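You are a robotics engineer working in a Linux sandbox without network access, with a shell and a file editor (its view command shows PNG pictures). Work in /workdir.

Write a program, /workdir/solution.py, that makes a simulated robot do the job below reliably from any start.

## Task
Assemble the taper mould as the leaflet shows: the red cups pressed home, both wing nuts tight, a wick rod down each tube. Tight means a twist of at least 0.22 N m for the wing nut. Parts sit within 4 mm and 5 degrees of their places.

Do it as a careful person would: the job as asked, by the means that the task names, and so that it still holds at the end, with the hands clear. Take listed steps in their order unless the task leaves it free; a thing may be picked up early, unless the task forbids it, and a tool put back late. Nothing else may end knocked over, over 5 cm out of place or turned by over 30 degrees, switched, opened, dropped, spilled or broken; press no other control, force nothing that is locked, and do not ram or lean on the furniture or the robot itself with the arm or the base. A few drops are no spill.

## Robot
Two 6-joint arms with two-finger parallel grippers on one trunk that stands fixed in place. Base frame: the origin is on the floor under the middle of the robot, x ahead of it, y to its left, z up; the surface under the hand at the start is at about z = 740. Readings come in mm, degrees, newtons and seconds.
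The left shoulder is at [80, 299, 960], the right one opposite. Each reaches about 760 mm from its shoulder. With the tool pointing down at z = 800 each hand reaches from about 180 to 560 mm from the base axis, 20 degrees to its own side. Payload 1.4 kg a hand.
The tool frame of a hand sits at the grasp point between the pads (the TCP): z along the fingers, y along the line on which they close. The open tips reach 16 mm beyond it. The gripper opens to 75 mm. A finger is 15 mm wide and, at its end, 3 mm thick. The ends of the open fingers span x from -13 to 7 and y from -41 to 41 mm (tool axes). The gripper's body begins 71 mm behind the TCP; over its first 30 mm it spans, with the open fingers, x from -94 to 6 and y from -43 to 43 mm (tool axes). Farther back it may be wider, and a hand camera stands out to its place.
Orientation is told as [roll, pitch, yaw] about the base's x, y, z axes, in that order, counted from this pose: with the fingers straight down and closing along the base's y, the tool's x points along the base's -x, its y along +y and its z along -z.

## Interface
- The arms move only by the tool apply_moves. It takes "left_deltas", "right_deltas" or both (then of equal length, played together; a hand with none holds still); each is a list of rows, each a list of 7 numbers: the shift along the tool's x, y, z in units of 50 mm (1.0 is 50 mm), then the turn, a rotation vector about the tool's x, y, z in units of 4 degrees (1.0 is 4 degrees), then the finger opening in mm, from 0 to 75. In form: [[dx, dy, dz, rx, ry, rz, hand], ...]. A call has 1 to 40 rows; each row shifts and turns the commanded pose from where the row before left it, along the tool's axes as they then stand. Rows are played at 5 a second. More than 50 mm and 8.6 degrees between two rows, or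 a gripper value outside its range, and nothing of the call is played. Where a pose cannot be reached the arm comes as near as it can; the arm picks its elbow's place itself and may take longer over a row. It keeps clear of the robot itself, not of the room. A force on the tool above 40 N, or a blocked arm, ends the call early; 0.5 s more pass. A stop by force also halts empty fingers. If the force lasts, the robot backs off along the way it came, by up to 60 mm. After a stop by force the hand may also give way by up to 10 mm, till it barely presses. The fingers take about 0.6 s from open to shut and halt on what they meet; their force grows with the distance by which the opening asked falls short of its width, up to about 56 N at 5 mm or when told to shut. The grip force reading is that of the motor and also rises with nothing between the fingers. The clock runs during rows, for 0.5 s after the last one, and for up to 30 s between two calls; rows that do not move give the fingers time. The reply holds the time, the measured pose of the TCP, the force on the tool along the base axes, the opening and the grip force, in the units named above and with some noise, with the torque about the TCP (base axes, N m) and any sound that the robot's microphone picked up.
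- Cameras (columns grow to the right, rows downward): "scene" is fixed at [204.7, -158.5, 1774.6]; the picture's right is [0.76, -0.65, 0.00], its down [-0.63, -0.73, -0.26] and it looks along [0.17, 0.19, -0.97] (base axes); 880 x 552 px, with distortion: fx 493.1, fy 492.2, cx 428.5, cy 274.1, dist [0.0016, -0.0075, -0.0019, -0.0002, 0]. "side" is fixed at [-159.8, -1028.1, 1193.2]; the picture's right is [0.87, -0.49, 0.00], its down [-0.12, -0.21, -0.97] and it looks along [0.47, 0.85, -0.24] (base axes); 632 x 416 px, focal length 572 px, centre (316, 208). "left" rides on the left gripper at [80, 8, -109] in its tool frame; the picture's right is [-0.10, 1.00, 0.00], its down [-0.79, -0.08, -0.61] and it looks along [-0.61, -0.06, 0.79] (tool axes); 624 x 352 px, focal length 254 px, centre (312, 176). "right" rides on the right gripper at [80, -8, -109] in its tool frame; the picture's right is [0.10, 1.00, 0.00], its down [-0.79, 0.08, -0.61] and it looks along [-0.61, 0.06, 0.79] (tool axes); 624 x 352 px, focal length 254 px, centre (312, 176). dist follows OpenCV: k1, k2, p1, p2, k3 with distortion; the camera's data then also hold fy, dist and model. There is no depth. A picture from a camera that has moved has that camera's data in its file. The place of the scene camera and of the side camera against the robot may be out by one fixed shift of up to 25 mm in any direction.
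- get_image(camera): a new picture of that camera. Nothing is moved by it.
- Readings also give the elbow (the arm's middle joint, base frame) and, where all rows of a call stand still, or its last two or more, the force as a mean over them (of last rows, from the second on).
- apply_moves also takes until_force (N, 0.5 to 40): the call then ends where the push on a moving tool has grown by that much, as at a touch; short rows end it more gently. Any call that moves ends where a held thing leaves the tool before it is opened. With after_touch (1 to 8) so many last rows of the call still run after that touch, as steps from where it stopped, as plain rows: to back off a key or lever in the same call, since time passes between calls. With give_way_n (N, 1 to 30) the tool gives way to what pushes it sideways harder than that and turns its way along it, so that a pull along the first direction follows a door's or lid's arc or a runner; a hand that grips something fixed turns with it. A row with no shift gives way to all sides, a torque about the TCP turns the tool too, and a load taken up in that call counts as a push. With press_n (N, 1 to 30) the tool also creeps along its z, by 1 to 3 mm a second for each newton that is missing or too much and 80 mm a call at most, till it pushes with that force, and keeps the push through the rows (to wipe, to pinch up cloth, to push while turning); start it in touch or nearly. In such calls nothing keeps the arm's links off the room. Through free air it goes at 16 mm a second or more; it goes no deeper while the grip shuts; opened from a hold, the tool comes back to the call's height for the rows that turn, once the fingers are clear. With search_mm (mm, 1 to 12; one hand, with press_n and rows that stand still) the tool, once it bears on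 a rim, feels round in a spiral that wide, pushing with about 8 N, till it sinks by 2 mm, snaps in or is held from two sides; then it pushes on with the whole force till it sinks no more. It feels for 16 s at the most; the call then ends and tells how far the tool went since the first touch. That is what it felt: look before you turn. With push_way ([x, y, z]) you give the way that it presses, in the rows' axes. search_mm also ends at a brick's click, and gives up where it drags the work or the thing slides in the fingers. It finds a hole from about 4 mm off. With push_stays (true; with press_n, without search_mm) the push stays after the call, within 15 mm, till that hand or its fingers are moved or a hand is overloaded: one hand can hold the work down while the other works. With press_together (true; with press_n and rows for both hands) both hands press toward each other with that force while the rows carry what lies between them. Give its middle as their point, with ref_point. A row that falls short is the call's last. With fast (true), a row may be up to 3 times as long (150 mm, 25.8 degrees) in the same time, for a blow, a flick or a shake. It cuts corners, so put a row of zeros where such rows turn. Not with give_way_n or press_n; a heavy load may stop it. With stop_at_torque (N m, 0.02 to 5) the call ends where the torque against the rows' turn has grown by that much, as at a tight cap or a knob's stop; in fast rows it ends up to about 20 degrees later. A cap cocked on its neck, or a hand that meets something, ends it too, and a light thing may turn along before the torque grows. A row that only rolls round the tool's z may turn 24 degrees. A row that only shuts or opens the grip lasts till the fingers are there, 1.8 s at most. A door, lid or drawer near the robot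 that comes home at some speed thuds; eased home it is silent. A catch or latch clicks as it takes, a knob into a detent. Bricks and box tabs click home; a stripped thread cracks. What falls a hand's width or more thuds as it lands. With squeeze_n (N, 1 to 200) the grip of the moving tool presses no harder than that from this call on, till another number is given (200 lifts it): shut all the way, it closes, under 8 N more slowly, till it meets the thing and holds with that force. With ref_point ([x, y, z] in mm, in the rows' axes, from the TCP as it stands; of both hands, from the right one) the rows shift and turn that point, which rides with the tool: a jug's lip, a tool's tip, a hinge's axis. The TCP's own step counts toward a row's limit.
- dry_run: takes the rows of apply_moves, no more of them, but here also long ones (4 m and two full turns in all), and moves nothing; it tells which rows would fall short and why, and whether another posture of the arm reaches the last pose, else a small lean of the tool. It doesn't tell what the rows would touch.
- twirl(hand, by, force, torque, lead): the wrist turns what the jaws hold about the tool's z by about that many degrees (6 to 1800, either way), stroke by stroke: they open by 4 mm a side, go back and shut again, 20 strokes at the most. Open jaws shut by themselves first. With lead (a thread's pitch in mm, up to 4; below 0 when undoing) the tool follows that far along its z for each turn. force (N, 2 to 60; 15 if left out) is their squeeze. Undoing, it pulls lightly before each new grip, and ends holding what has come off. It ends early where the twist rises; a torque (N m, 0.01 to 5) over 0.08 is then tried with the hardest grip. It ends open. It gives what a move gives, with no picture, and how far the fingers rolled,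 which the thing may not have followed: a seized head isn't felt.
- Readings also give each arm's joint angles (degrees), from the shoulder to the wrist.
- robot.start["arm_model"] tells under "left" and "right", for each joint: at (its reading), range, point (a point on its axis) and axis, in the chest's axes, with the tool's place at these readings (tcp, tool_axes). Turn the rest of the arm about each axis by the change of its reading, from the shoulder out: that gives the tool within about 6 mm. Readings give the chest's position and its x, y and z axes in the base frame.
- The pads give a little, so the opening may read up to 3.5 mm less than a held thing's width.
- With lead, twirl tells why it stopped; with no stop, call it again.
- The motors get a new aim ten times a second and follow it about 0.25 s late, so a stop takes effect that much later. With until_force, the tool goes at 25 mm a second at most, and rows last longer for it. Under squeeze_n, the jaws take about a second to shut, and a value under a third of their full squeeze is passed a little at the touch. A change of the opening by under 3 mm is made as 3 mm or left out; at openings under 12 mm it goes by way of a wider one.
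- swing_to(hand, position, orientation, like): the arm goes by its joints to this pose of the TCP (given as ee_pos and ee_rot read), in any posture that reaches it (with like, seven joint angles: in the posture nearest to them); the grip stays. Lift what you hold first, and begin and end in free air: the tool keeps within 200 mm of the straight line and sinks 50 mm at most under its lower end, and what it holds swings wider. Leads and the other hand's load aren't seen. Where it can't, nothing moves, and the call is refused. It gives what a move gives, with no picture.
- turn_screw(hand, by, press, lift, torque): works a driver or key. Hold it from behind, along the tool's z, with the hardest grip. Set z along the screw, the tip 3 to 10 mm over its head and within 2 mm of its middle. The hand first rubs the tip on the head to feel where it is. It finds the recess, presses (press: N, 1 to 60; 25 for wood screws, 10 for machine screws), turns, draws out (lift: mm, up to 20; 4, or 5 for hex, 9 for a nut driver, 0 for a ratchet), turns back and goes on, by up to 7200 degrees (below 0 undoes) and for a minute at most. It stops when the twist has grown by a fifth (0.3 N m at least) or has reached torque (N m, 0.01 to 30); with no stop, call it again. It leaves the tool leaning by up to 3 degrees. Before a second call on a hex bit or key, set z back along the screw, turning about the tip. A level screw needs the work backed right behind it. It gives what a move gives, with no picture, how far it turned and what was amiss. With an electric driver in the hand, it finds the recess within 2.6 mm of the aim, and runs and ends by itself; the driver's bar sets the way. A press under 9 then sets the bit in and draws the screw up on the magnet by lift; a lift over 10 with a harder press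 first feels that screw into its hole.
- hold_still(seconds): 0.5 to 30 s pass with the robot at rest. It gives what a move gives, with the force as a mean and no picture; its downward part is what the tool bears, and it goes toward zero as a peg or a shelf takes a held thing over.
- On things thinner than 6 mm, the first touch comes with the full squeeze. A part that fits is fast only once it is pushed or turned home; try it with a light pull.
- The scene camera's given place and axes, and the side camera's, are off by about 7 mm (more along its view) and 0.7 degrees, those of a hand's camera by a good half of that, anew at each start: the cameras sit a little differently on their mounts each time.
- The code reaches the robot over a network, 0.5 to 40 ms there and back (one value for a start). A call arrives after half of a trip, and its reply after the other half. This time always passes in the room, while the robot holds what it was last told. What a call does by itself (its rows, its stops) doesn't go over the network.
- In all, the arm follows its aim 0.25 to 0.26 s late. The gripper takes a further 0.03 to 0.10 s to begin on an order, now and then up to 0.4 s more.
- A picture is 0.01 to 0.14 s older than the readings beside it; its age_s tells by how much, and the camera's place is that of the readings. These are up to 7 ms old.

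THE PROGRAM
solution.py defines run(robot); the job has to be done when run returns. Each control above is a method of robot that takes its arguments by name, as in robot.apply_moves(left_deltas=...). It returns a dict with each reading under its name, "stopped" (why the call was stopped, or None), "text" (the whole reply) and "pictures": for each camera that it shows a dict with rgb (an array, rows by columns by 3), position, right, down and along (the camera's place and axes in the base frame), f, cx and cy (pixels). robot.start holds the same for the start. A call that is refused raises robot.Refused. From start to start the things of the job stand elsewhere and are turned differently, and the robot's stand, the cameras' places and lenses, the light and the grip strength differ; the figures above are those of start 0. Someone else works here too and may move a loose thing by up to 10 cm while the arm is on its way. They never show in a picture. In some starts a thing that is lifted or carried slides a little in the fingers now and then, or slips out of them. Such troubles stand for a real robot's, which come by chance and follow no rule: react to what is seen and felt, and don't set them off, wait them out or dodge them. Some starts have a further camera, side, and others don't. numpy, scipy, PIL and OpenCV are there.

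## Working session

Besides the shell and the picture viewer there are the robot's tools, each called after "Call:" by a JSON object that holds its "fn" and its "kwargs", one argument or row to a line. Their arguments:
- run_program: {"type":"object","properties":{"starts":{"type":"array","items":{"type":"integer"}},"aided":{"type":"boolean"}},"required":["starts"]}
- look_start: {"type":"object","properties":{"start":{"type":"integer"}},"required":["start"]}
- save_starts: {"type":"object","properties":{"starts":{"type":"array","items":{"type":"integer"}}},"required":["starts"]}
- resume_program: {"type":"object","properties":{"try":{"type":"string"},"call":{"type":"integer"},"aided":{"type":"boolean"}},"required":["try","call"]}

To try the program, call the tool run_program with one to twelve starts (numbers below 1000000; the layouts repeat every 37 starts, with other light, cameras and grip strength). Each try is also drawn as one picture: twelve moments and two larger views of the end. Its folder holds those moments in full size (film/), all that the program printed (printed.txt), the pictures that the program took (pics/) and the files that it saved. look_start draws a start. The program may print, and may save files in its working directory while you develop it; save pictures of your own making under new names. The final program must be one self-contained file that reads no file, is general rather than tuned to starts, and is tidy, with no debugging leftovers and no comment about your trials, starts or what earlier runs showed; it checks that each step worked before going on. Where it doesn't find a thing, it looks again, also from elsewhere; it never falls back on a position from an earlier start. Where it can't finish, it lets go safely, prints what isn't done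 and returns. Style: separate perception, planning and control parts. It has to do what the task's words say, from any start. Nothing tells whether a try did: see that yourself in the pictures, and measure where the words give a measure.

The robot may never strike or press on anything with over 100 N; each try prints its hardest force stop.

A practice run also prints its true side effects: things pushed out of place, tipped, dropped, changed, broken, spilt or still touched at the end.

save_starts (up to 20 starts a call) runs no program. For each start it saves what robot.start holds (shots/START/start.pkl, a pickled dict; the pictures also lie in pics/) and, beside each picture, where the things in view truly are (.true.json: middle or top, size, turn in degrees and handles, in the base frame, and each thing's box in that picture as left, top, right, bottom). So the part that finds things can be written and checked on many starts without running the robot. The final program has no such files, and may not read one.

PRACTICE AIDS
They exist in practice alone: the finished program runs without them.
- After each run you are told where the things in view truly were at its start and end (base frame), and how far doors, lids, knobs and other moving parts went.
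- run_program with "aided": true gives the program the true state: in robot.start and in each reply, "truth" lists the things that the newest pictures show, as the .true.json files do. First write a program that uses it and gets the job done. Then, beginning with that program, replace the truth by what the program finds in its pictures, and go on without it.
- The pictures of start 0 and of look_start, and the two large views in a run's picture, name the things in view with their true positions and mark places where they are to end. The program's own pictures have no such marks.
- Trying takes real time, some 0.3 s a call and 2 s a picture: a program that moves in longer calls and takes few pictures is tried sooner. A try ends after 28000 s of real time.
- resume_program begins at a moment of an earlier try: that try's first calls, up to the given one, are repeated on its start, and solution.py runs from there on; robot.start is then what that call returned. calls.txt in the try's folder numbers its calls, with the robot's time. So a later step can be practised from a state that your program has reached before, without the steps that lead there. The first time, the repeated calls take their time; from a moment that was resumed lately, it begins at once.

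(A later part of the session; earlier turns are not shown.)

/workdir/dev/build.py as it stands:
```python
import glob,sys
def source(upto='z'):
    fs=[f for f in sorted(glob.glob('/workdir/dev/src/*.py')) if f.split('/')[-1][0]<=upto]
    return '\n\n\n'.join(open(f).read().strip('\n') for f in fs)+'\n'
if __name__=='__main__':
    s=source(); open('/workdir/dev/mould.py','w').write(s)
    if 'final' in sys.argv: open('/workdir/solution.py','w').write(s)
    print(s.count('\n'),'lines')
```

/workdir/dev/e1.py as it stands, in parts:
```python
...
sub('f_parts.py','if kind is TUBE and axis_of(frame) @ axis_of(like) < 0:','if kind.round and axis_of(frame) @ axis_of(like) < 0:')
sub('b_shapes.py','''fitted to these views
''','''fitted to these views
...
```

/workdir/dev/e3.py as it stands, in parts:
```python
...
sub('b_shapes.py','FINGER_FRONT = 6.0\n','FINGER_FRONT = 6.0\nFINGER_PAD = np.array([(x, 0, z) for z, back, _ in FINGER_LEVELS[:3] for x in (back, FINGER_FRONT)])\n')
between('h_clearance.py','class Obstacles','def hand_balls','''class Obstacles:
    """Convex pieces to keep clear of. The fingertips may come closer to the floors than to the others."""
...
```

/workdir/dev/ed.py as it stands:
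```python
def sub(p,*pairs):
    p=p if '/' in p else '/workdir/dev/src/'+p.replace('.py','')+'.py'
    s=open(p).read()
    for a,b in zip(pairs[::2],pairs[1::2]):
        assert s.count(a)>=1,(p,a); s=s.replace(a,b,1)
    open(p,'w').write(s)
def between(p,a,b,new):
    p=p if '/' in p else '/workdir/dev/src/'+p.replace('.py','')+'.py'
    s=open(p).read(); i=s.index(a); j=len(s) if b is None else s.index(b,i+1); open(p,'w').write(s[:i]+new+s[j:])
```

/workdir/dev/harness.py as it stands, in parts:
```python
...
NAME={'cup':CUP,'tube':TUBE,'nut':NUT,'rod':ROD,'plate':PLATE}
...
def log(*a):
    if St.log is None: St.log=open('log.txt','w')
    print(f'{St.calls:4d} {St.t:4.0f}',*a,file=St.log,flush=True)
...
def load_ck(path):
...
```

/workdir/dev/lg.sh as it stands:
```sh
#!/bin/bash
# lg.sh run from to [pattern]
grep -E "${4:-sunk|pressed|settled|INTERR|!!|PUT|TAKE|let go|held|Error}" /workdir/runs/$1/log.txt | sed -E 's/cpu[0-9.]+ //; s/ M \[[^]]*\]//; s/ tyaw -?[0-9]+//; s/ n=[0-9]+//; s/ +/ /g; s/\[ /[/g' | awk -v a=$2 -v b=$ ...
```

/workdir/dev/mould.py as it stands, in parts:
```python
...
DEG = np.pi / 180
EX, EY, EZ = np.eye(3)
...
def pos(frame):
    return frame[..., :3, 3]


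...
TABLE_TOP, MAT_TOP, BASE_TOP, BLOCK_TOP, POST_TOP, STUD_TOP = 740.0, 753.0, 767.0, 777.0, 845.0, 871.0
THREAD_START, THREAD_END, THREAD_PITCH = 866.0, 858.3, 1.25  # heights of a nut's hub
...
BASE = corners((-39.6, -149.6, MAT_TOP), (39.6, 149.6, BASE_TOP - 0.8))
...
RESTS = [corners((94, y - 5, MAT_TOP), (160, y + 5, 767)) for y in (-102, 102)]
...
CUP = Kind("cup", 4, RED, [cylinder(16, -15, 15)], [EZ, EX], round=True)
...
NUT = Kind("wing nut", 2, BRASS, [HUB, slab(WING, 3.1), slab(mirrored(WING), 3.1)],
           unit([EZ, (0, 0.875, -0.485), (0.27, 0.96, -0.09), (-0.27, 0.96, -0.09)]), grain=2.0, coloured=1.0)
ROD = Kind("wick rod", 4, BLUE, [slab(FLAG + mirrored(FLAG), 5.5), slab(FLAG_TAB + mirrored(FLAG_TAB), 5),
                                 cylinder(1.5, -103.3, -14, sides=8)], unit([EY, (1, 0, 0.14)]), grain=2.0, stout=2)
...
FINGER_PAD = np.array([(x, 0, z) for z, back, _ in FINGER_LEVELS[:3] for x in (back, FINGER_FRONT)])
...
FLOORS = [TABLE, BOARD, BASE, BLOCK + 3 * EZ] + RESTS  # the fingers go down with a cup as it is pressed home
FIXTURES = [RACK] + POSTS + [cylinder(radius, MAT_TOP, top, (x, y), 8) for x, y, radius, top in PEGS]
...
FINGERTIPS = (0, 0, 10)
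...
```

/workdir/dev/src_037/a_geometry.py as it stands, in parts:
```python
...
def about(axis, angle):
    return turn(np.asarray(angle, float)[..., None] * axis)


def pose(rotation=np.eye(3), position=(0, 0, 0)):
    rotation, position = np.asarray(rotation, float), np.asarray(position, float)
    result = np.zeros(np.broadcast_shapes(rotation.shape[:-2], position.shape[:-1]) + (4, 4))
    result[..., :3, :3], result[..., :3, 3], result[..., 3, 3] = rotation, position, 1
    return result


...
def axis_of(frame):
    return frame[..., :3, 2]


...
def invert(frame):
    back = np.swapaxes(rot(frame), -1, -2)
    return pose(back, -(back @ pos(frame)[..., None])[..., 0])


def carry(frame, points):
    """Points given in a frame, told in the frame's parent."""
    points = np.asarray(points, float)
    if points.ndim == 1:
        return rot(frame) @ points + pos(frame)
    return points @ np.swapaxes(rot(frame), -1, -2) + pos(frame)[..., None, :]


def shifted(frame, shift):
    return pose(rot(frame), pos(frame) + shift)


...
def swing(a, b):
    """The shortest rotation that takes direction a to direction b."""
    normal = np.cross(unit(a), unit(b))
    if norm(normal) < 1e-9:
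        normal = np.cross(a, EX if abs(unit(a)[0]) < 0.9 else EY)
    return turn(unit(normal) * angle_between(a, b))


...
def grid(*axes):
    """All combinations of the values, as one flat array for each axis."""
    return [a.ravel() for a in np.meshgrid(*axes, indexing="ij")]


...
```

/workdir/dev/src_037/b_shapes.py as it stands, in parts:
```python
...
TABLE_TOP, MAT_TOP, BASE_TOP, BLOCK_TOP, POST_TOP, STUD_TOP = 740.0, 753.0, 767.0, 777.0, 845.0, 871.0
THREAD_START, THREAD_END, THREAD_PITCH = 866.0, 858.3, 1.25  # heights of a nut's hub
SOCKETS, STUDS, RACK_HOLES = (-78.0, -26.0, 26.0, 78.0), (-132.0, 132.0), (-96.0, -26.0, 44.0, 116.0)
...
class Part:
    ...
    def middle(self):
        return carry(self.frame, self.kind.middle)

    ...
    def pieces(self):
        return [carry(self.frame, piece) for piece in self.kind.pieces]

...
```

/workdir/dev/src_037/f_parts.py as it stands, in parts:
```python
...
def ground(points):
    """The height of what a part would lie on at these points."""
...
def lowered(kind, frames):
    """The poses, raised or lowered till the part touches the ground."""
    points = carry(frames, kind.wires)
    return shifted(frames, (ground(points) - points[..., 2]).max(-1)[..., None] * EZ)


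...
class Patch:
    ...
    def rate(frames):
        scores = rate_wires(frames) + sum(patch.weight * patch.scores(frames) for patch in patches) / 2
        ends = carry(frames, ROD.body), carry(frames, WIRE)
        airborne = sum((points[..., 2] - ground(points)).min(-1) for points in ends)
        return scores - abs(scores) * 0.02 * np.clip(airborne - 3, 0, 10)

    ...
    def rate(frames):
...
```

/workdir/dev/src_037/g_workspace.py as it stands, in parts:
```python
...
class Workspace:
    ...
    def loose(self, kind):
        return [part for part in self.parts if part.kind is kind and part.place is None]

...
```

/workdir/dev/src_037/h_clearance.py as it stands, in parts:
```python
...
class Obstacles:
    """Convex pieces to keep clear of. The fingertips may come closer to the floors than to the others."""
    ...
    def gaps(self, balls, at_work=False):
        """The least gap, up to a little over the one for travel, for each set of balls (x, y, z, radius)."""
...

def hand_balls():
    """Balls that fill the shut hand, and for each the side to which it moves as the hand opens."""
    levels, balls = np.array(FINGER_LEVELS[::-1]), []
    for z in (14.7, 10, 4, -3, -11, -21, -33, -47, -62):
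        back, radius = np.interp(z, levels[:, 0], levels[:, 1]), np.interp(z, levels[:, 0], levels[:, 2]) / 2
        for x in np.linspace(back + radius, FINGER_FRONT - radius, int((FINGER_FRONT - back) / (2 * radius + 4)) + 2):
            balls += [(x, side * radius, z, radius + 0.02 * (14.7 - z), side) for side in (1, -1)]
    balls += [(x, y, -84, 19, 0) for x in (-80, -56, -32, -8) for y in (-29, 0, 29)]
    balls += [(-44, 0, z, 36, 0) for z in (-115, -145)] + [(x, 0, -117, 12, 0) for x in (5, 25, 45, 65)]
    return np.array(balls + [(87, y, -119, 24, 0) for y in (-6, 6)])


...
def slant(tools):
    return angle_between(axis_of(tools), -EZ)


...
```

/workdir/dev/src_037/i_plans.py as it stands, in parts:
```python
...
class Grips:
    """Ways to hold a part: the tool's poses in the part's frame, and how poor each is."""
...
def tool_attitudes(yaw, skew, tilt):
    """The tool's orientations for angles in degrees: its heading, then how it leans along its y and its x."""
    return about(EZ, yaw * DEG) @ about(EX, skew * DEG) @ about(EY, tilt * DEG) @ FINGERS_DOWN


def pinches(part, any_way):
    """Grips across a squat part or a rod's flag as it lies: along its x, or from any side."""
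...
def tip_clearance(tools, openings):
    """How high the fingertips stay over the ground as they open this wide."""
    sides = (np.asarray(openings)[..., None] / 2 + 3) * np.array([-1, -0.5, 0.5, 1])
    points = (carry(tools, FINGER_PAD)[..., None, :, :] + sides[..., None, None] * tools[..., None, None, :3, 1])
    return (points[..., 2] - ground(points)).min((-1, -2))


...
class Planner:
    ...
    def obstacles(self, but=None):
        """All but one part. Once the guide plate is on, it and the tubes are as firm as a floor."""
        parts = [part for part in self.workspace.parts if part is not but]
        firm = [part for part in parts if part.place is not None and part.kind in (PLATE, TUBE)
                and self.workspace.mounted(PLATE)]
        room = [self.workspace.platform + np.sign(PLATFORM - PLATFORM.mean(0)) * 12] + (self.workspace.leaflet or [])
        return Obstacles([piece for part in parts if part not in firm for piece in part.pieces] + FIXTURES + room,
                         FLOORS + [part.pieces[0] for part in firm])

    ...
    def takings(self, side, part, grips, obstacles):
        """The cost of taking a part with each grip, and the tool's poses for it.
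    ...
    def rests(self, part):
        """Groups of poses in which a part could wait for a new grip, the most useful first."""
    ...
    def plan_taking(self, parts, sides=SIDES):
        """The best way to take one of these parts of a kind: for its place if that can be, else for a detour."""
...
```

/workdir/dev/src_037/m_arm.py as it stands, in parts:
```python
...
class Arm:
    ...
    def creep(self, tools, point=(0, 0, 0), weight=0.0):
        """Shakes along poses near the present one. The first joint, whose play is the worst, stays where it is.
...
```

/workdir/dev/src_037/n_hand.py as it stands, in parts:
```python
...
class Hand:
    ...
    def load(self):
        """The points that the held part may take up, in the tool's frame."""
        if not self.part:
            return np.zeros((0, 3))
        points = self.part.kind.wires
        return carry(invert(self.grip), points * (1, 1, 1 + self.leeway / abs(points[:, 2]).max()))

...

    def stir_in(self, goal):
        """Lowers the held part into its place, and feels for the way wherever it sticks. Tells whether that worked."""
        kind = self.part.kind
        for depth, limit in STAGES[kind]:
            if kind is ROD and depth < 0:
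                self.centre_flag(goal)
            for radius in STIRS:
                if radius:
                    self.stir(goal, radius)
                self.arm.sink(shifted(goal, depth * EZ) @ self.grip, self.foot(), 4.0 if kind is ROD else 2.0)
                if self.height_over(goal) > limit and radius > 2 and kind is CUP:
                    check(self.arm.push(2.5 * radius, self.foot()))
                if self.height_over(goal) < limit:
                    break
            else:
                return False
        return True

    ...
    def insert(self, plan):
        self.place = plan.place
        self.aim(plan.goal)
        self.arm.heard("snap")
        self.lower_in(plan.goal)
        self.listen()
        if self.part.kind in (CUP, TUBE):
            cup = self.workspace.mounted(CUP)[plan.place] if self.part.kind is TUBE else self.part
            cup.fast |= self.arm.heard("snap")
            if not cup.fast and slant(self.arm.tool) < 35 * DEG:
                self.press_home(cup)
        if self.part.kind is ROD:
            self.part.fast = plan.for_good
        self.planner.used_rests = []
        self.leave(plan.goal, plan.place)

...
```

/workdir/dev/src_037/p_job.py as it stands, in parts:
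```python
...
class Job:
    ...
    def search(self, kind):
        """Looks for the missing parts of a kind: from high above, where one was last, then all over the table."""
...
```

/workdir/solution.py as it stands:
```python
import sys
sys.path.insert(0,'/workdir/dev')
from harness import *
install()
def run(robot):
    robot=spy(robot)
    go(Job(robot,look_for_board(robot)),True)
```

View /workdir/runs/037_start165/film.png

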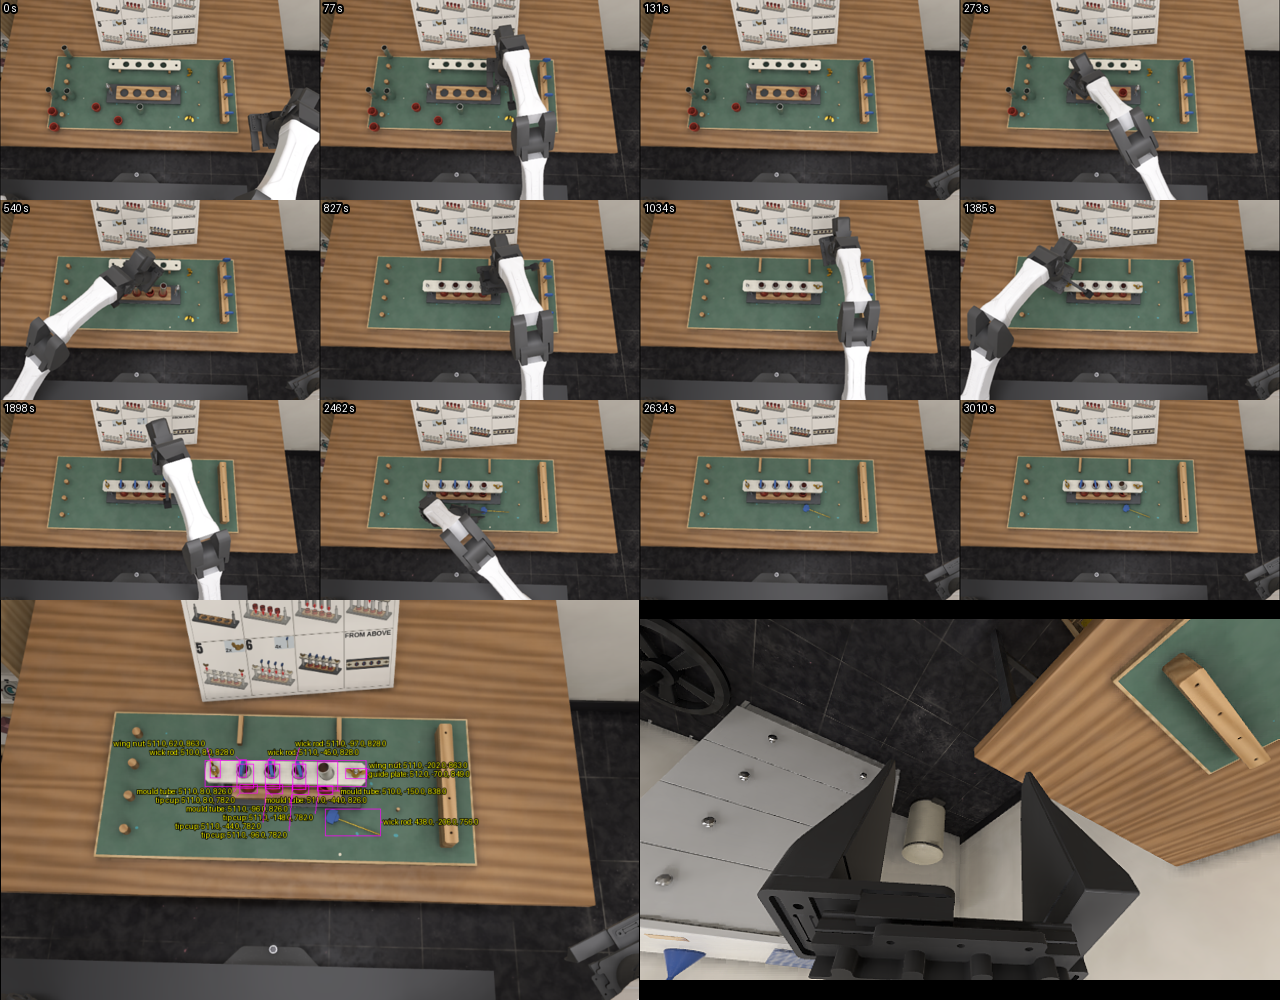

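```bash
cd /workdir/dev; W=200 ./lg.sh 037_start165 960 1300 'INTERR|!!|PUT|TAKE|let go|LOSE|RIDD|took|SEARCH|searched|planned' | grep -v "planned [0-9]\.[0-9]$" | head -100
```

```text
 970 2281 INTERR Trying again: the wick rod doesn't go in.
 972 2284 PUT 0 cost 0.5 [0. -78. 874.] slant 23
 997 2364 INTERR Trying again: the wick rod doesn't go in.
 999 2367 PUT 0w cost 9.1 [0. -78. 874.] slant 23
1023 2446 INTERR Trying again: the wick rod doesn't go in.
1025 2449 RIDDANCE cost 11.2 [-90.2 -88.6 789.4] slant 50
1030 2462 let go rod [-84.6 -131.6 777.4] tilt 70 err [-17.6 -3.6 21.4] ttilt 90 tcp [-94. -74.4 799.4] sl 50 F [-0.7 -0.4 0.6] w 15.1 g 0
1031 2464 planned 12.1
1031 2464 TAKE right rod [-89.1 -134.2 762.4] tilt 82 err [-22.1 -6.2 6.4] ttilt 90 cost 12.1 slant 0 open 22
1034 2468 LOSE rod [-89.1 -134.2 762.4] tilt 82 err [-22.1 -6.2 6.4] ttilt 90
1034 2468 INTERR Trying again: the part isn't where it was.
1036 2472 planned 47.0
1036 2472 TAKE right rod [-67.4 -128.5 755.8] tilt 90 err [-0.4 -0.5 -0.2] ttilt 90 cost 47.0 slant 36 open 48
1044 2490 LOSE rod [-68. -128.5 756. ] tilt 90 err [4. 7.5 -0. ] ttilt 90
1044 2490 INTERR Trying again: the fingers shut to 0.0 mm on the wick rod.
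1046 2493 SEARCH wick rod
1048 2500 searched wick rod missing False
1048 2500 planned inf
1050 2511 INTERR Trying again: no way to take a wick rod.
1052 2515 planned inf
1055 2531 INTERR Trying again: no way to take a wick rod.
1057 2535 planned inf
1059 2540 INTERR Trying again: no way to take a wick rod.
1061 2544 planned inf
1063 2549 INTERR Trying again: no way to take a wick rod.
1065 2553 planned inf
1067 2560 INTERR Trying again: no way to take a wick rod.
1069 2564 planned inf
1071 2571 INTERR Trying again: no way to take a wick rod.
1073 2574 planned inf
1076 2591 INTERR Trying again: no way to take a wick rod.
1078 2594 planned inf
1080 2600 INTERR Trying again: no way to take a wick rod.
1082 2604 planned inf
1085 2620 INTERR Trying again: no way to take a wick rod.
1087 2624 planned inf
1091 2642 INTERR Trying again: no way to take a wick rod.
1093 2646 planned inf
1096 2663 INTERR Trying again: no way to take a wick rod.
1098 2667 planned inf
1103 2675 INTERR Trying again: no way to take a wick rod.
1105 2680 !! stopped in row 13 (right hand): the force on the tool passed its limit at 40 N (the readings are from after the stop); the commanded pose is now the measured one
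1105 2680 planned inf
1109 2696 INTERR Trying again: no way to take a wick rod.
1111 2700 planned inf
1115 2717 INTERR Trying again: no way to take a wick rod.
1117 2720 planned inf
1119 2725 INTERR Trying again: no way to take a wick rod.
1121 2729 planned inf
1123 2734 INTERR Trying again: no way to take a wick rod.
1125 2738 planned inf
1127 2743 INTERR Trying again: no way to take a wick rod.
1129 2747 planned inf
1132 2763 INTERR Trying again: no way to take a wick rod.
1134 2769 planned inf
1137 2786 INTERR Trying again: no way to take a wick rod.
1139 2789 planned inf
1142 2806 INTERR Trying again: no way to take a wick rod.
1144 2810 planned inf
1146 2814 INTERR Trying again: no way to take a wick rod.
1148 2818 planned inf
1151 2835 INTERR Trying again: no way to take a wick rod.
1153 2839 planned inf
1155 2844 INTERR Trying again: no way to take a wick rod.
1157 2848 planned inf
1159 2853 INTERR Trying again: no way to take a wick rod.
1161 2857 planned inf
1164 2866 INTERR Trying again: no way to take a wick rod.
1166 2869 planned inf
1168 2873 INTERR Trying again: no way to take a wick rod.
1170 2876 planned inf
1172 2884 INTERR Trying again: no way to take a wick rod.
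1174 2887 planned inf
1176 2892 INTERR Trying again: no way to take a wick rod.
1178 2896 planned inf
1181 2914 INTERR Trying again: no way to take a wick rod.
1183 2917 planned inf
1185 2923 INTERR Trying again: no way to take a wick rod.
1187 2927 planned inf
1189 2933 INTERR Trying again: no way to take a wick rod.
1191 2937 planned inf
1195 2954 INTERR Trying again: no way to take a wick rod.
1197 2958 planned inf
1200 2975 INTERR Trying again: no way to take a wick rod.
1202 2979 planned inf
1204 2982 INTERR Trying again: no way to take a wick rod.
1206 2986 planned inf
1208 2989 INTERR Trying again: no way to take a wick rod.
1210 2993 planned inf
1212 2996 INTERR Trying again: no way to take a wick rod.
1214 3000 planned inf
```

```bash
cd /workdir/dev; awk '$1>=1096 && $1<=1112' ../runs/037_start165/log.txt | cut -c1-200; OMP_NUM_THREADS=1 python3 - <<'EOF'
from harness import *
R=pickle.load(open('/workdir/runs/037_start165/rec.pkl','rb'))
for r in R:
    if 1096<=r[0]<=1110: print(r[0],round(r[1]),r[2],'q',(r[4]/DEG).round(),'lag',((r[3]-r[4])/DEG).round(1),'tcp',pos(r[9]).round(),'F',r[6],'sl',round(slant(r[9])/DEG))
EOF
grep -n "40 N" ../runs/037_start165/log.txt | cut -c1-120; sed -n 1097,1107p ../runs/037_start165/calls.txt
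```

```text
1096 2663   look225 r 23/23 s0 m[ 0.1 -0.  -0.2] cpu0.6 n=01001
1096 2663  inspected [-56.9 -93.7 755.7]
1096 2663 INTERR Trying again: no way to take a wick rod.
1098 2667 checkpoint 1098
1098 2667 planned cpu0.5 inf
1103 2675   LOOK FAILED
1103 2675  inspected [-56.9 -93.7 755.7]
1103 2675 INTERR Trying again: no way to take a wick rod.
1105 2680    !! stopped in row 13 (right hand): the force on the tool passed its limit at 40 N (the readings are from after the stop); the commanded pose is now the measured one
1105 2680 checkpoint 1105
1105 2680 planned cpu0.5 inf
1105 2680   anchoring 102 [0. 0. 0. 0. 0. 0.] [ 0.   0.3 -0.1 -0.1 -0.1  0.1]
1106 2681   anchored right True [ 0.   0.  -0.  -0.   0.1  0. ]
1109 2696   look226 l 71/99 s4 m[ 0.3  0.1 -0.2] cpu0.2 n=01001
1109 2696  inspected [-56.9 -93.7 755.7]
1109 2696 INTERR Trying again: no way to take a wick rod.
1111 2700 checkpoint 1111
1111 2700 planned cpu0.5 inf
1111 2700   anchoring 343 [ 0.3 -0.4 -2.7  1.2  0.3 -0.3] [ 0.   0.1 -0.4  0.3  0.1  0.1]
1112 2703   anchored left True [-0.  -0.   0.1  0.1  0.  -0. ]
1097 2665 right q [ 21.  28.  22. -71.   3.  94.] lag [ 0.2  0.6  0.6 -0.8  0.3  0.6] tcp [ -65. -112.  785.] F [-0.6 -1.1  0.7] sl 24
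1098 2667 right q [ 21.  22.  20. -64.   3.  94.] lag [-0.  -1.  -0.4  0.6  0.1  0.2] tcp [ -64. -113.  817.] F [-0.6  0.  -0.6] sl 24
1099 2671 right q [ 21.  23.  20. -80.  -3.  93.] lag [0.1 5.6 1.9 7.6 5.6 0.3] tcp [ -14. -109.  850.] F [-8.  -2.9 15.1] sl 39
1101 2674 right q [ 21.  23.  21. -81.  -3.  94.] lag [0.3 5.  1.9 9.1 5.6 0.1] tcp [ -10. -110.  850.] F [-7.  -2.5 15.1] sl 40
1103 2675 right q [ 21.  23.  21. -81.  -3.  94.] lag [0.3 5.  1.9 9.2 5.6 0.1] tcp [ -10. -110.  850.] F [-8.2 -3.2 15.7] sl 40
1104 2676 right q [ 21.  23.  21. -81.  -3.  94.] lag [0.3 5.  1.8 9.2 5.6 0.1] tcp [ -10. -110.  850.] F [-7.3 -2.6 15.4] sl 40
1105 2680 right q [ 21.  19.  20. -72.  -2.  94.] lag [0. 0. 0. 0. 0. 0.] tcp [ -27. -113.  859.] F [-0.2  0.5 -0.3] sl 35
1107 2688 right q [-65. -10.   0.  -0.  -0.   0.] lag [-0.1 -0.3 -1.   0.7  0.4 -0.7] tcp [-364. -437. 1017.] F [-0.2  0.2 -0.4] sl 12
1108 2696 left q [-59.  60. -39. -49.  15. -88.] lag [ 0.3  1.4 -1.5  0.4  0.7 -0.7] tcp [-73. -84. 791.] F [0.  0.1 1.4] sl 28
1110 2698 left q [-59.  60. -39. -49.  15. -88.] lag [ 0.3  1.3 -1.5  0.4  0.8 -0.7] tcp [-73. -84. 789.] F [ 0.  -0.8  0.3] sl 28
103: 126  276    !! stopped in row 4 (right hand): the force on the tool passed its limit at 40 N (the readings are from
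947:1105 2680    !! stopped in row 13 (right hand): the force on the tool passed its limit at 40 N (the readings are fro
1097 2664.9 s apply_moves
1098 2666.7 s apply_moves
1099 2671.4 s apply_moves
1100 2671.5 s get_image
1101 2673.5 s apply_moves
1102 2673.5 s get_image
1103 2674.9 s apply_moves
1104 2676.5 s apply_moves
1105 2679.6 s apply_moves
1106 2681.4 s swing_to
1107 2687.9 s apply_moves
```

```bash
cd /workdir/dev; cat > t89.py <<'EOF'
from harness import *
import glob,re
out=[]
for run in sorted(glob.glob('/workdir/runs/03[0-7]_start*')):
    if not os.path.exists(run+'/rec.pkl'): continue
    try: R={r[0]:r for r in pickle.load(open(run+'/rec.pkl','rb'))}
    except Exception: continue
    L=open(run+'/log.txt').read().split('\n')
    for i,l in enumerate(L):
        m=re.match(r'\s*(\d+)\s+\d+\s+let go rod \[\s*(\S+)\s+(\S+)\s+(\S+)\s*\]',l)
        if not m or float(m[4])<820 or (run.endswith('165') and int(m[1])>790): continue
        c=int(m[1]); r=R[c]; p=R.get(c-1) or R.get(c-2)
        nxt=next((x for x in L[i:i+6] if 'confirm' in x),'')
        put=next((x for x in L[i::-1] if ' PUT ' in x),'')
        y=re.search(r'tyaw (-?\d+)',nxt)
        out.append((carry(p[9],FINGER_PAD)[:,2].min()-867,carry(r[9],FINGER_PAD)[:,2].min()-867,float(m[4])-828,r[8],slant(r[9])/DEG,(int(y[1])+90)%180-90 if y else 99,'w cost' in put,run[-12:],c))
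out.sort()
print(len(out))
for o in out[:22]: print('%.1f %.1f h %.1f w %.1f sl %.0f yaw %d'%o[:6],*o[6:])
A=np.array([o[:7] for o in out]); print(np.percentile(A[:,0],[5,25,50,75,95]),np.percentile(A[:,2],[5,25,50,75,95,99]))
for o in sorted(out,key=lambda o:-o[2])[:14]: print('%.1f %.1f h %.1f w %.1f sl %.0f yaw %d'%o[:6],*o[6:])
EOF
OMP_NUM_THREADS=1 python3 t89.py
```

```text
152
-3.4 -2.6 h -0.9 w 13.7 sl 38 yaw 4 False 037_start165 782
-0.8 -0.5 h 0.6 w 14.6 sl 23 yaw 6 False 035_start154 754
-0.7 0.2 h 1.0 w 15.6 sl 31 yaw 1 False 037_start171 799
-0.6 0.1 h 0.5 w 15.6 sl 38 yaw 51 True 030_start135 744
-0.6 0.3 h 2.1 w 15.5 sl 38 yaw -3 False 030_start140 818
-0.5 0.1 h -0.9 w 15.4 sl 53 yaw 2 False 035_start158 632
-0.4 -0.0 h -0.7 w 15.4 sl 39 yaw 0 False 037_start168 708
-0.1 -0.0 h -0.9 w 15.4 sl 22 yaw 0 False 035_start155 763
-0.1 -0.1 h -0.1 w 15.5 sl 39 yaw 0 False 035_start150 619
0.0 0.0 h -1.0 w 15.6 sl 44 yaw 30 True 037_start161 678
0.1 -0.1 h -0.3 w 15.5 sl 23 yaw 0 False 030_start143 733
0.1 0.5 h -0.9 w 15.3 sl 38 yaw -1 False 037_start171 739
0.2 0.3 h -0.5 w 15.5 sl 23 yaw 0 False 035_start150 679
0.2 0.2 h -0.3 w 15.5 sl 31 yaw 0 False 037_start165 755
0.3 0.4 h 0.2 w 15.5 sl 36 yaw 0 False 035_start157 951
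0.3 0.4 h -0.5 w 15.4 sl 38 yaw 0 False 030_start135 834
0.3 0.8 h -0.6 w 15.5 sl 31 yaw 0 False 035_start154 672
0.4 0.1 h -0.3 w 15.5 sl 23 yaw 0 False 035_start154 780
0.4 0.7 h -0.4 w 15.6 sl 38 yaw 0 False 035_start152 764
0.4 0.4 h 0.7 w 15.5 sl 38 yaw 0 False 030_start140 754
0.7 0.7 h -0.2 w 15.4 sl 37 yaw 1 False 035_start149 958
0.7 1.0 h -0.6 w 15.4 sl 38 yaw 0 False 037_start163 617
[-0.1  1.4  2.4  4.2  7.3] [-0.7 -0.3  0.2  1.   6.3  7.3]
11.4 11.8 h 8.0 w 15.4 sl 47 yaw 0 False 030_start124 698
8.9 8.8 h 7.7 w 15.4 sl 47 yaw 0 False 035_start151 738
7.3 6.0 h 7.0 w 15.5 sl 30 yaw 15 True 035_start157 866
9.5 9.1 h 7.0 w 15.3 sl 31 yaw 10 False 037_start170 704
5.7 5.4 h 6.8 w 15.4 sl 30 yaw 0 False 035_start151 771
7.3 7.7 h 6.4 w 15.5 sl 37 yaw 16 True 035_start157 663
8.7 7.0 h 6.4 w 16.0 sl 38 yaw 0 False 030_start129 632
7.0 6.6 h 6.3 w 15.1 sl 38 yaw 0 False 030_start139 893
8.2 7.5 h 6.3 w 15.5 sl 24 yaw 0 False 030_start143 701
8.4 8.5 h 6.3 w 15.3 sl 38 yaw -2 False 037_start168 795
7.1 7.3 h 6.2 w 15.4 sl 31 yaw 30 True 030_start129 604
5.6 5.6 h 5.0 w 15.4 sl 46 yaw -2 False 035_start155 671
9.5 9.6 h 4.9 w 15.4 sl 39 yaw 2 False 030_start124 756
5.8 6.6 h 4.0 w 15.4 sl 36 yaw -6 False 035_start155 731
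```

```bash
cd /workdir/dev; python3 - <<'EOF'
from ed import *
sub('b_shapes','THREAD_START, THREAD_END,','TUBE_TOP = 867.0\nTHREAD_START, THREAD_END,')
sub('n_hand','''    def stir_in(self, goal):''','''    def draw_back(self):
        """Lifts the held rod till the fingertips are out of its tube, where they would jam as they open."""
        for _ in range(4):
            lack = TUBE_TOP + 0.5 - carry(self.arm.tool, FINGER_PAD)[:, 2].min()
            if lack > 0:
                self.arm.creep(shifted(self.arm.tool, (lack + 1) * EZ)[None], FINGERTIPS)

    def stir_in(self, goal):''',
'''        if self.part.kind is ROD:
            self.part.fast = plan.for_good
''','''        if self.part.kind is ROD:
            self.draw_back()
            self.part.fast = plan.for_good
''')
sub('h_clearance','''def hand_balls():''','''def column(piece):
    """A piece with all that lies under it."""
    return np.r_[piece, piece * (1, 1, 0) + TABLE_TOP * EZ]


def hand_balls():''')
sub('i_plans','''        """All but one part. Once the guide plate is on, it and the tubes are as firm as a floor."""''','''        """All but one part, each with the room under it, since the hand comes from above.

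        Once the guide plate is on, it and the tubes are as firm as a floor.
        """''',
'''        return Obstacles([piece for part in parts if part not in firm for piece in part.pieces] + FIXTURES + room,
                         FLOORS + [part.pieces[0] for part in firm])''','''        loose = [column(piece) for part in parts if part not in firm for piece in part.pieces]
        return Obstacles(loose + FIXTURES + room, FLOORS + [column(part.pieces[0]) for part in firm])''')
EOF
python3 build.py; cat > t90.py <<'EOF'
# Monte Carlo: fallen parts, can they be taken?
from harness import *
import glob,re,time
kindname,N,seed=sys.argv[1],int(sys.argv[2]),int(sys.argv[3]); kind=NAME[kindname]; rng=np.random.default_rng(seed)
def stage_ck(run):
    L=open(run+'/log.txt').read().split('\n'); ck=None; cks=[]
    for l in L:
        if 'checkpoint' in l: ck=l.split()[-1]
        if re.search('TAKE \w+ '+kindname,l): cks.append(ck)
    return run+'/ck/'+cks[len(cks)//2]+'.pkl'
def fallen(W,part):
    while True:
        lo,hi={'rod':((-140,-370),(160,110)),'nut':((-140,-330),(160,170)),'tube':((-140,-110),(160,370)),'cup':((-140,-110),(160,370))}[kindname]
        xy=rng.uniform(lo,hi); up={'rod':ROD.rests[int(rng.random()<.15)],'nut':NUT.rests[rng.integers(4)],'tube':EX,'cup':CUP.rests[int(rng.random()<.7)]}[kindname]
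        R=about(EZ,rng.uniform(0,7))@swing(up,EZ); f=pose(R,np.r_[xy,760]-R@kind.middle); f=lowered(kind,f)
        P=carry(f,kind.wires)
        if (ground(P)==MAT_TOP).all() and Obstacles([p for q in W.parts if q is not part for p in q.pieces]+FIXTURES+[BASE]+RESTS,[]).gaps(np.pad(P,((0,0),(0,1)))[None])[0]>0.3: return f
if __name__=='__main__':
  runs=sorted(glob.glob('/workdir/runs/037_start*')); res=[]
  for n in range(N):
    run=runs[n%12]; job,_,base=load_ck(stage_ck(run)); W=job.workspace; W.held=None
    for q in W.loose(kind)[:1]: W.parts.remove(q)
    part=Part(kind,None,assurance=1.0); part.frame=fallen(W,part); W.parts.append(part); t=time.process_time()
    T=job.planner.plan_taking([part]); res.append(T.cost)
    if T.cost>60: print(run[-3:],base[:2],'mid',part.middle,'axis',axis_of(part.frame),'cost %.0f'%T.cost,'cpu %.1f'%(time.process_time()-t),flush=True)
  res=np.array(res); print(kindname,'inf',np.isinf(res).mean(),'>60',(res>60).mean(),'>30',(res>30).mean())
EOF
(OMP_NUM_THREADS=1 timeout 560 python3 t90.py rod 100 0 > /tmp/a1.txt 2>&1 &  OMP_NUM_THREADS=1 timeout 560 python3 t90.py nut 100 0 > /tmp/a2.txt 2>&1; wait); cat /tmp/a1.txt /tmp/a2.txt
```

```text
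2951 lines
/workdir/dev/t90.py:9: SyntaxWarning: invalid escape sequence '\w'
  if re.search('TAKE \w+ '+kindname,l): cks.append(ck)
162 [510.  30.] mid [  76.4 -117.8  755.8] axis [ 0.3 -1.   0. ] cost 65 cpu 1.3
165 [510. -70.] mid [  95.7 -171.   755.8] axis [ 0.2 -1.   0. ] cost 91 cpu 0.6
161 [510. -20.] mid [ 102.4 -135.4  755.8] axis [ 0.4 -0.9  0. ] cost inf cpu 1.0
162 [510.  30.] mid [140.1 -41.7 755.8] axis [ 0.3 -1.   0. ] cost inf cpu 1.0
163 [460. -20.] mid [ 73.4 -96.9 755.8] axis [-0.6 -0.8  0. ] cost inf cpu 0.8
166 [510.  30.] mid [ 109.2 -286.9  755.8] axis [ 0.5 -0.8  0. ] cost 62 cpu 3.5
162 [510.  30.] mid [122.6  82.  755.8] axis [-0.2  1.   0. ] cost inf cpu 0.9
164 [460.  30.] mid [  -5.6 -174.8  755.8] axis [1.  0.3 0. ] cost inf cpu 1.0
168 [510. -70.] mid [ 127.1 -125.2  755.8] axis [-0.  1.  0.] cost inf cpu 0.7
162 [510.  30.] mid [151.2 -49.9 755.8] axis [ 0.5 -0.9  0. ] cost inf cpu 1.1
171 [510. -70.] mid [ 110.4 -214.6  755.8] axis [ 0.5 -0.9  0. ] cost inf cpu 0.8
160 [ 510. -120.] mid [ -59.  -349.6  755.8] axis [-1.   0.1  0. ] cost inf cpu 0.7
165 [510. -70.] mid [ 131.8 -170.5  755.8] axis [ 0.5 -0.9  0. ] cost inf cpu 0.2
166 [510.  30.] mid [ 72.2  63.5 755.8] axis [0.3 1.  0. ] cost 79 cpu 1.2
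168 [510. -70.] mid [135.7 -28.1 755.8] axis [0.8 0.6 0. ] cost inf cpu 0.7
169 [410.  30.] mid [ -44.  -355.7  755.8] axis [-1.   0.1  0. ] cost 62 cpu 1.7
160 [ 510. -120.] mid [ 66.3  73.2 755.8] axis [-1.   0.1  0. ] cost inf cpu 0.8
161 [510. -20.] mid [  92.5 -224.2  755.8] axis [-0. -1.  0.] cost inf cpu 1.0
162 [510.  30.] mid [118.1  -3.  755.8] axis [-0.3 -1.   0. ] cost inf cpu 1.0
165 [510. -70.] mid [ 115.3 -163.4  755.8] axis [ 0.6 -0.8  0. ] cost inf cpu 0.2
160 [ 510. -120.] mid [ 115.5 -163.6  755.8] axis [-0.3  0.9  0. ] cost inf cpu 1.1
163 [460. -20.] mid [117.9 -24.1 755.8] axis [ 0.4 -0.9  0. ] cost 65 cpu 2.0
rod inf 0.16 >60 0.22 >30 0.3
/workdir/dev/t90.py:9: SyntaxWarning: invalid escape sequence '\w'
  if re.search('TAKE \w+ '+kindname,l): cks.append(ck)
162 [510.  30.] mid [ 61.2  -6.4 760.6] axis [ 0.8 -0.7 -0.1] cost inf cpu 0.3
166 [510.  30.] mid [140.1  12.  760.6] axis [ 0.  -1.  -0.1] cost inf cpu 0.2
161 [510. -20.] mid [ 73.9  28.4 760.6] axis [ 1.  -0.1 -0.1] cost 141 cpu 0.6
168 [510. -70.] mid [  84.5 -286.7  760.6] axis [ 0.5 -0.8 -0.1] cost 90 cpu 0.4
166 [510.  30.] mid [ 75.2 -87.7 760.6] axis [ 0.9  0.5 -0.1] cost inf cpu 0.2
171 [510. -70.] mid [115.6  -4.9 760.9] axis [ 0.5 -0.7 -0.5] cost 66 cpu 0.6
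171 [510. -70.] mid [ 66.4  49.5 760.6] axis [-0.5  0.8 -0.1] cost inf cpu 0.3
166 [510.  30.] mid [ 73.9  24.7 760.6] axis [-0.7  0.7 -0.1] cost inf cpu 0.3
160 [ 510. -120.] mid [  90.3 -290.2  760.6] axis [ 0.8  0.6 -0.1] cost 64 cpu 0.5
nut inf 0.05 >60 0.09 >30 0.24
```

```bash
cd /workdir/dev; sed -i "s/re.search('TAKE/re.search(r'TAKE/" t90.py; cat > t91.py <<'EOF'
from t90 import *
def wire_grips(part,margin=-0.5):
    yaw,skew,tilt,d=grid((0,180,20,-20,160,200),(0,-12,12,-24,24,-36,36),range(-48,49,8),(-24,-40,-56,-72,-88))
    R=tool_attitudes(yaw+np.arctan2(*axis_of(part.frame)[1::-1])/DEG,skew,tilt)
    pts=carry(part.frame,d[:,None]*EZ)
    # lowest pad corner 3 mm inside
    low=FINGER_PAD[(R@FINGER_PAD.T)[:,2].argmin(1)]
    tools=pose(R,pts)@pose(position=-low)
    tools=shifted(tools,(0.3-tip_clearance(tools,10.+0*d))[:,None]*EZ)
    return Grips(invert(part.frame)@tools,abs(skew)/12.+abs(d)/40.)
runs=sorted(glob.glob('/workdir/runs/037_start*'))
for n in range(N):
    run=runs[n%12]; job,_,base=load_ck(stage_ck(run)); W=job.workspace; W.held=None; P=job.planner
    for q in W.loose(kind)[:1]: W.parts.remove(q)
    part=Part(kind,None,assurance=1.0); part.frame=fallen(W,part); W.parts.append(part)
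    T=P.plan_taking([part])
    if T.cost>60:
        ob=P.obstacles(but=part); s=f'{run[-3:]} {base[:2]} mid {part.middle[:2]} ax {axis_of(part.frame)[:2]} cost {T.cost:.0f} take'
        for g in [GRIPS[kind],pinches(part,True)]: s+=' %.0f'%min(P.takings(side,part,g,ob)[0].min(initial=np.inf) if len(g.costs) else np.inf for side in SIDES)
        if kind is ROD:
            g=wire_grips(part); tools=part.frame@g.tools
            s+=' wire %.0f'%min(P.rate(side,tools[:,None],12.,30,ob,g.costs[:,None],keep=60)[0][0] for side in SIDES)
        print(s,flush=True)
EOF
(OMP_NUM_THREADS=1 timeout 560 python3 t91.py rod 100 0 > /tmp/a1.txt 2>&1 &  OMP_NUM_THREADS=1 timeout 560 python3 t91.py nut 150 0 > /tmp/a2.txt 2>&1; wait); cat /tmp/a1.txt /tmp/a2.txt
```

```text
162 [510.  30.] mid [  76.4 -117.8] ax [ 0.3 -1. ] cost 65 take inf 53 wire 37
165 [510. -70.] mid [  95.7 -171. ] ax [ 0.2 -1. ] cost 91 take inf 36 wire 3
161 [510. -20.] mid [ 102.4 -135.4] ax [ 0.4 -0.9] cost inf take inf inf wire 3
162 [510.  30.] mid [140.1 -41.7] ax [ 0.3 -1. ] cost inf take inf inf wire 3
163 [460. -20.] mid [ 73.4 -96.9] ax [-0.6 -0.8] cost inf take inf inf wire 1
166 [510.  30.] mid [ 109.2 -286.9] ax [ 0.5 -0.8] cost 62 take 38 36 wire 2
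162 [510.  30.] mid [122.6  82. ] ax [-0.2  1. ] cost inf take inf inf wire 1
164 [460.  30.] mid [  -5.6 -174.8] ax [1.  0.3] cost inf take inf inf wire 1
168 [510. -70.] mid [ 127.1 -125.2] ax [-0.  1.] cost inf take inf inf wire 2
162 [510.  30.] mid [151.2 -49.9] ax [ 0.5 -0.9] cost inf take inf inf wire 3
171 [510. -70.] mid [ 110.4 -214.6] ax [ 0.5 -0.9] cost inf take inf inf wire 2
160 [ 510. -120.] mid [ -59.  -349.6] ax [-1.   0.1] cost inf take inf inf wire 2
165 [510. -70.] mid [ 131.8 -170.5] ax [ 0.5 -0.9] cost inf take inf inf wire 3
166 [510.  30.] mid [72.2 63.5] ax [0.3 1. ] cost 79 take inf 68 wire inf
168 [510. -70.] mid [135.7 -28.1] ax [0.8 0.6] cost inf take inf inf wire 1
169 [410.  30.] mid [ -44.  -355.7] ax [-1.   0.1] cost 62 take inf 37 wire 1
160 [ 510. -120.] mid [66.3 73.2] ax [-1.   0.1] cost inf take inf inf wire inf
161 [510. -20.] mid [  92.5 -224.2] ax [-0. -1.] cost inf take inf inf wire 2
162 [510.  30.] mid [118.1  -3. ] ax [-0.3 -1. ] cost inf take inf inf wire 2
165 [510. -70.] mid [ 115.3 -163.4] ax [ 0.6 -0.8] cost inf take inf inf wire 4
160 [ 510. -120.] mid [ 115.5 -163.6] ax [-0.3  0.9] cost inf take inf 5 wire 2
163 [460. -20.] mid [117.9 -24.1] ax [ 0.4 -0.9] cost 65 take 38 53 wire 2
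162 [510.  30.] mid [61.2 -6.4] ax [ 0.8 -0.7] cost inf take inf inf
166 [510.  30.] mid [140.1  12. ] ax [ 0. -1.] cost inf take inf inf
161 [510. -20.] mid [73.9 28.4] ax [ 1.  -0.1] cost 141 take inf 116
168 [510. -70.] mid [  84.5 -286.7] ax [ 0.5 -0.8] cost 90 take inf 66
166 [510.  30.] mid [ 75.2 -87.7] ax [0.9 0.5] cost inf take inf inf
171 [510. -70.] mid [115.6  -4.9] ax [ 0.5 -0.7] cost 66 take inf 42
171 [510. -70.] mid [66.4 49.5] ax [-0.5  0.8] cost inf take inf inf
166 [510.  30.] mid [73.9 24.7] ax [-0.7  0.7] cost inf take inf inf
160 [ 510. -120.] mid [  90.3 -290.2] ax [0.8 0.6] cost 64 take inf 39
171 [510. -70.] mid [ 148.1 -312.9] ax [-1.   0.2] cost inf take inf inf
160 [ 510. -120.] mid [154.5  48.3] ax [-0.6 -0.6] cost inf take inf inf
167 [ 460. -120.] mid [55.4 62.9] ax [ 1.  -0.2] cost 101 take inf 85
162 [510.  30.] mid [ 152.4 -289.5] ax [-0.9 -0.4] cost inf take inf inf
168 [510. -70.] mid [ 72.2 121.6] ax [0.5 0.8] cost 84 take inf 40
171 [510. -70.] mid [135.7  26.2] ax [0.6 0.8] cost inf take inf inf
```

```bash
cd /workdir/runs; for f in 03[0-7]_start*/log.txt; do awk -v f=${f:0:12} '/TAKE/{k=$5} /INTERR.*left the tool/{n[k]++} END{s=""; for(x in n) s=s" "x":"n[x]; if(s!="") print f,s}' $f; done | awk '{for(i=2;i<=NF;i++){split($i,a,":"); c[a[1]]+=a[2]}} END{for(k in c) print k,c[k]}'; ls -d 03[0-7]_start* | wc -l; grep -H "TAKE.* rod.*tilt [4-9][0-9] \|TAKE.* rod.*tilt 1[0-9][0-9] " 0[23]*_start*/log.txt | sed -E 's/ +/ /g' | cut -c1-150 | head -30
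```

```text
rod 1
nut 17
plate 1
tube 2
cup 6
52
022_start112/log.txt: 814 1893 TAKE right rod [ 70.2 -262.7 799.5] tilt 90 cost 44.3 slant 7 open 46
025_start113/log.txt: 724 1637 TAKE right rod [ 15.2 -283.9 799.5] tilt 90 cost 43.6 slant 0 open 46
026_start112/log.txt: 729 1653 TAKE right rod [-100.2 -49.1 755.8] tilt 90 err [ 9.8 7.9 -0.2] ttilt 90 tyaw 42 cost 11.6 slant 53 open 46
026_start112/log.txt: 733 1662 TAKE right rod [-110. -56.4 756. ] tilt 90 err [0. 0.6 0. ] ttilt 90 tyaw 42 cost 20.2 slant 45 open 46
026_start113/log.txt: 759 1859 TAKE left rod [-87.9 -96. 755.8] tilt 90 err [-1.9 10. -6.2] ttilt 82 tyaw 120 cost 16.5 slant 53 open 46
026_start113/log.txt: 908 2208 TAKE right rod [-77.7 -20.8 755.8] tilt 90 cost 9.1 slant 45 open 46
026_start113/log.txt: 912 2216 TAKE right rod [-128.5 -73.9 755.7] tilt 90 cost 20.7 slant 0 open 48
026_start113/log.txt: 922 2238 TAKE right rod [-80. -19.8 755.8] tilt 90 cost 9.1 slant 45 open 46
026_start113/log.txt: 929 2256 TAKE left rod [-85.2 -93.7 755.7] tilt 90 err [ 0.8 12.3 -6.3] ttilt 82 tyaw 120 cost 17.3 slant 45 open 46
026_start113/log.txt: 934 2272 TAKE right rod [-100.9 31.2 755.7] tilt 90 cost 9.2 slant 45 open 46
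026_start113/log.txt: 943 2299 TAKE left rod [-82.1 -96.9 755.8] tilt 90 err [ 3.9 9.1 -6.2] ttilt 82 tyaw 120 cost 17.3 slant 45 open 46
026_start113/log.txt: 960 2351 TAKE left rod [ -80.3 -100.8 755.8] tilt 90 err [ 5.7 5.2 -6.2] ttilt 82 tyaw 120 cost 17.3 slant 45 open 46
026_start113/log.txt: 969 2381 TAKE right rod [-119.4 -119.4 755.8] tilt 90 err [-33.4 -13.4 -6.2] ttilt 82 tyaw 120 cost 23.4 slant 8 open 46
026_start113/log.txt: 977 2400 TAKE right rod [-79.2 -23.6 755.7] tilt 90 cost 8.0 slant 52 open 46
026_start113/log.txt: 995 2445 TAKE left rod [-119.8 -89.8 755.7] tilt 90 cost 22.1 slant 8 open 46
026_start113/log.txt:1000 2464 TAKE right rod [-40.5 230.5 755.8] tilt 90 cost 8.0 slant 53 open 46
026_start113/log.txt:1004 2474 TAKE right rod [-40.8 237. 755.8] tilt 90 cost 9.0 slant 45 open 46
026_start114/log.txt:1012 2532 TAKE right rod [-96. 59. 755.8] tilt 90 err [ 3. 6. -0.2] ttilt 90 tyaw 56 cost 18.3 slant 53 open 46
026_start114/log.txt:1176 3013 TAKE left rod [-103.3 -161.8 755.8] tilt 90 err [11.7 -0.8 -6.2] ttilt 82 tyaw -120 cost 18.5 slant 45 open 46
026_start114/log.txt:1188 3044 TAKE right rod [-112.3 -164. 755.8] tilt 90 err [ 2.7 -3. -6.2] ttilt 82 tyaw -120 cost 27.2 slant 0 open 48
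026_start114/log.txt:1194 3053 TAKE right rod [-116.7 -163.9 755.8] tilt 90 err [-1.7 -2.9 -6.2] ttilt 82 tyaw -120 cost 27.6 slant 0 open 48
026_start114/log.txt:1210 3100 TAKE right rod [-123.3 -162.3 755.8] tilt 90 err [-8.3 -1.3 -6.2] ttilt 82 tyaw -120 cost 28.3 slant 0 open 45
026_start114/log.txt:1222 3128 TAKE right rod [-131.8 -85.5 755.8] tilt 90 cost 29.6 slant 0 open 46
026_start114/log.txt:1228 3144 TAKE right rod [-105.9 -73.3 755.8] tilt 90 cost 18.8 slant 45 open 46
026_start114/log.txt:1235 3162 TAKE left rod [-103.7 -83.2 755.7] tilt 90 cost 19.2 slant 45 open 46
026_start114/log.txt:1243 3183 TAKE right rod [-121.4 -159.2 755.8] tilt 90 err [-6.4 1.8 -6.2] ttilt 82 tyaw -120 cost 28.3 slant 0 open 45
026_start114/log.txt:1253 3207 TAKE right rod [-110.3 -159.6 755.7] tilt 90 err [ 4.7 1.4 -6.3] ttilt 82 tyaw -120 cost 27.4 slant 0 open 48
026_start114/log.txt:1263 3227 TAKE right rod [-112.5 -155.5 755.7] tilt 90 err [ 2.5 5.5 -6.3] ttilt 82 tyaw -120 cost 27.9 slant 0 open 48
026_start114/log.txt:1273 3256 TAKE right rod [-111.4 -154.6 755.7] tilt 90 err [ 3.6 6.4 -6.3] ttilt 82 tyaw -120 cost 27.7 slant 0 open 48
026_start114/log.txt:1281 3278 TAKE right rod [-111. -159. 755.7] tilt 90 err [ 4. 2. -6.3] ttilt 82 tyaw -120 cost 27.7 slant 0 open 48
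```

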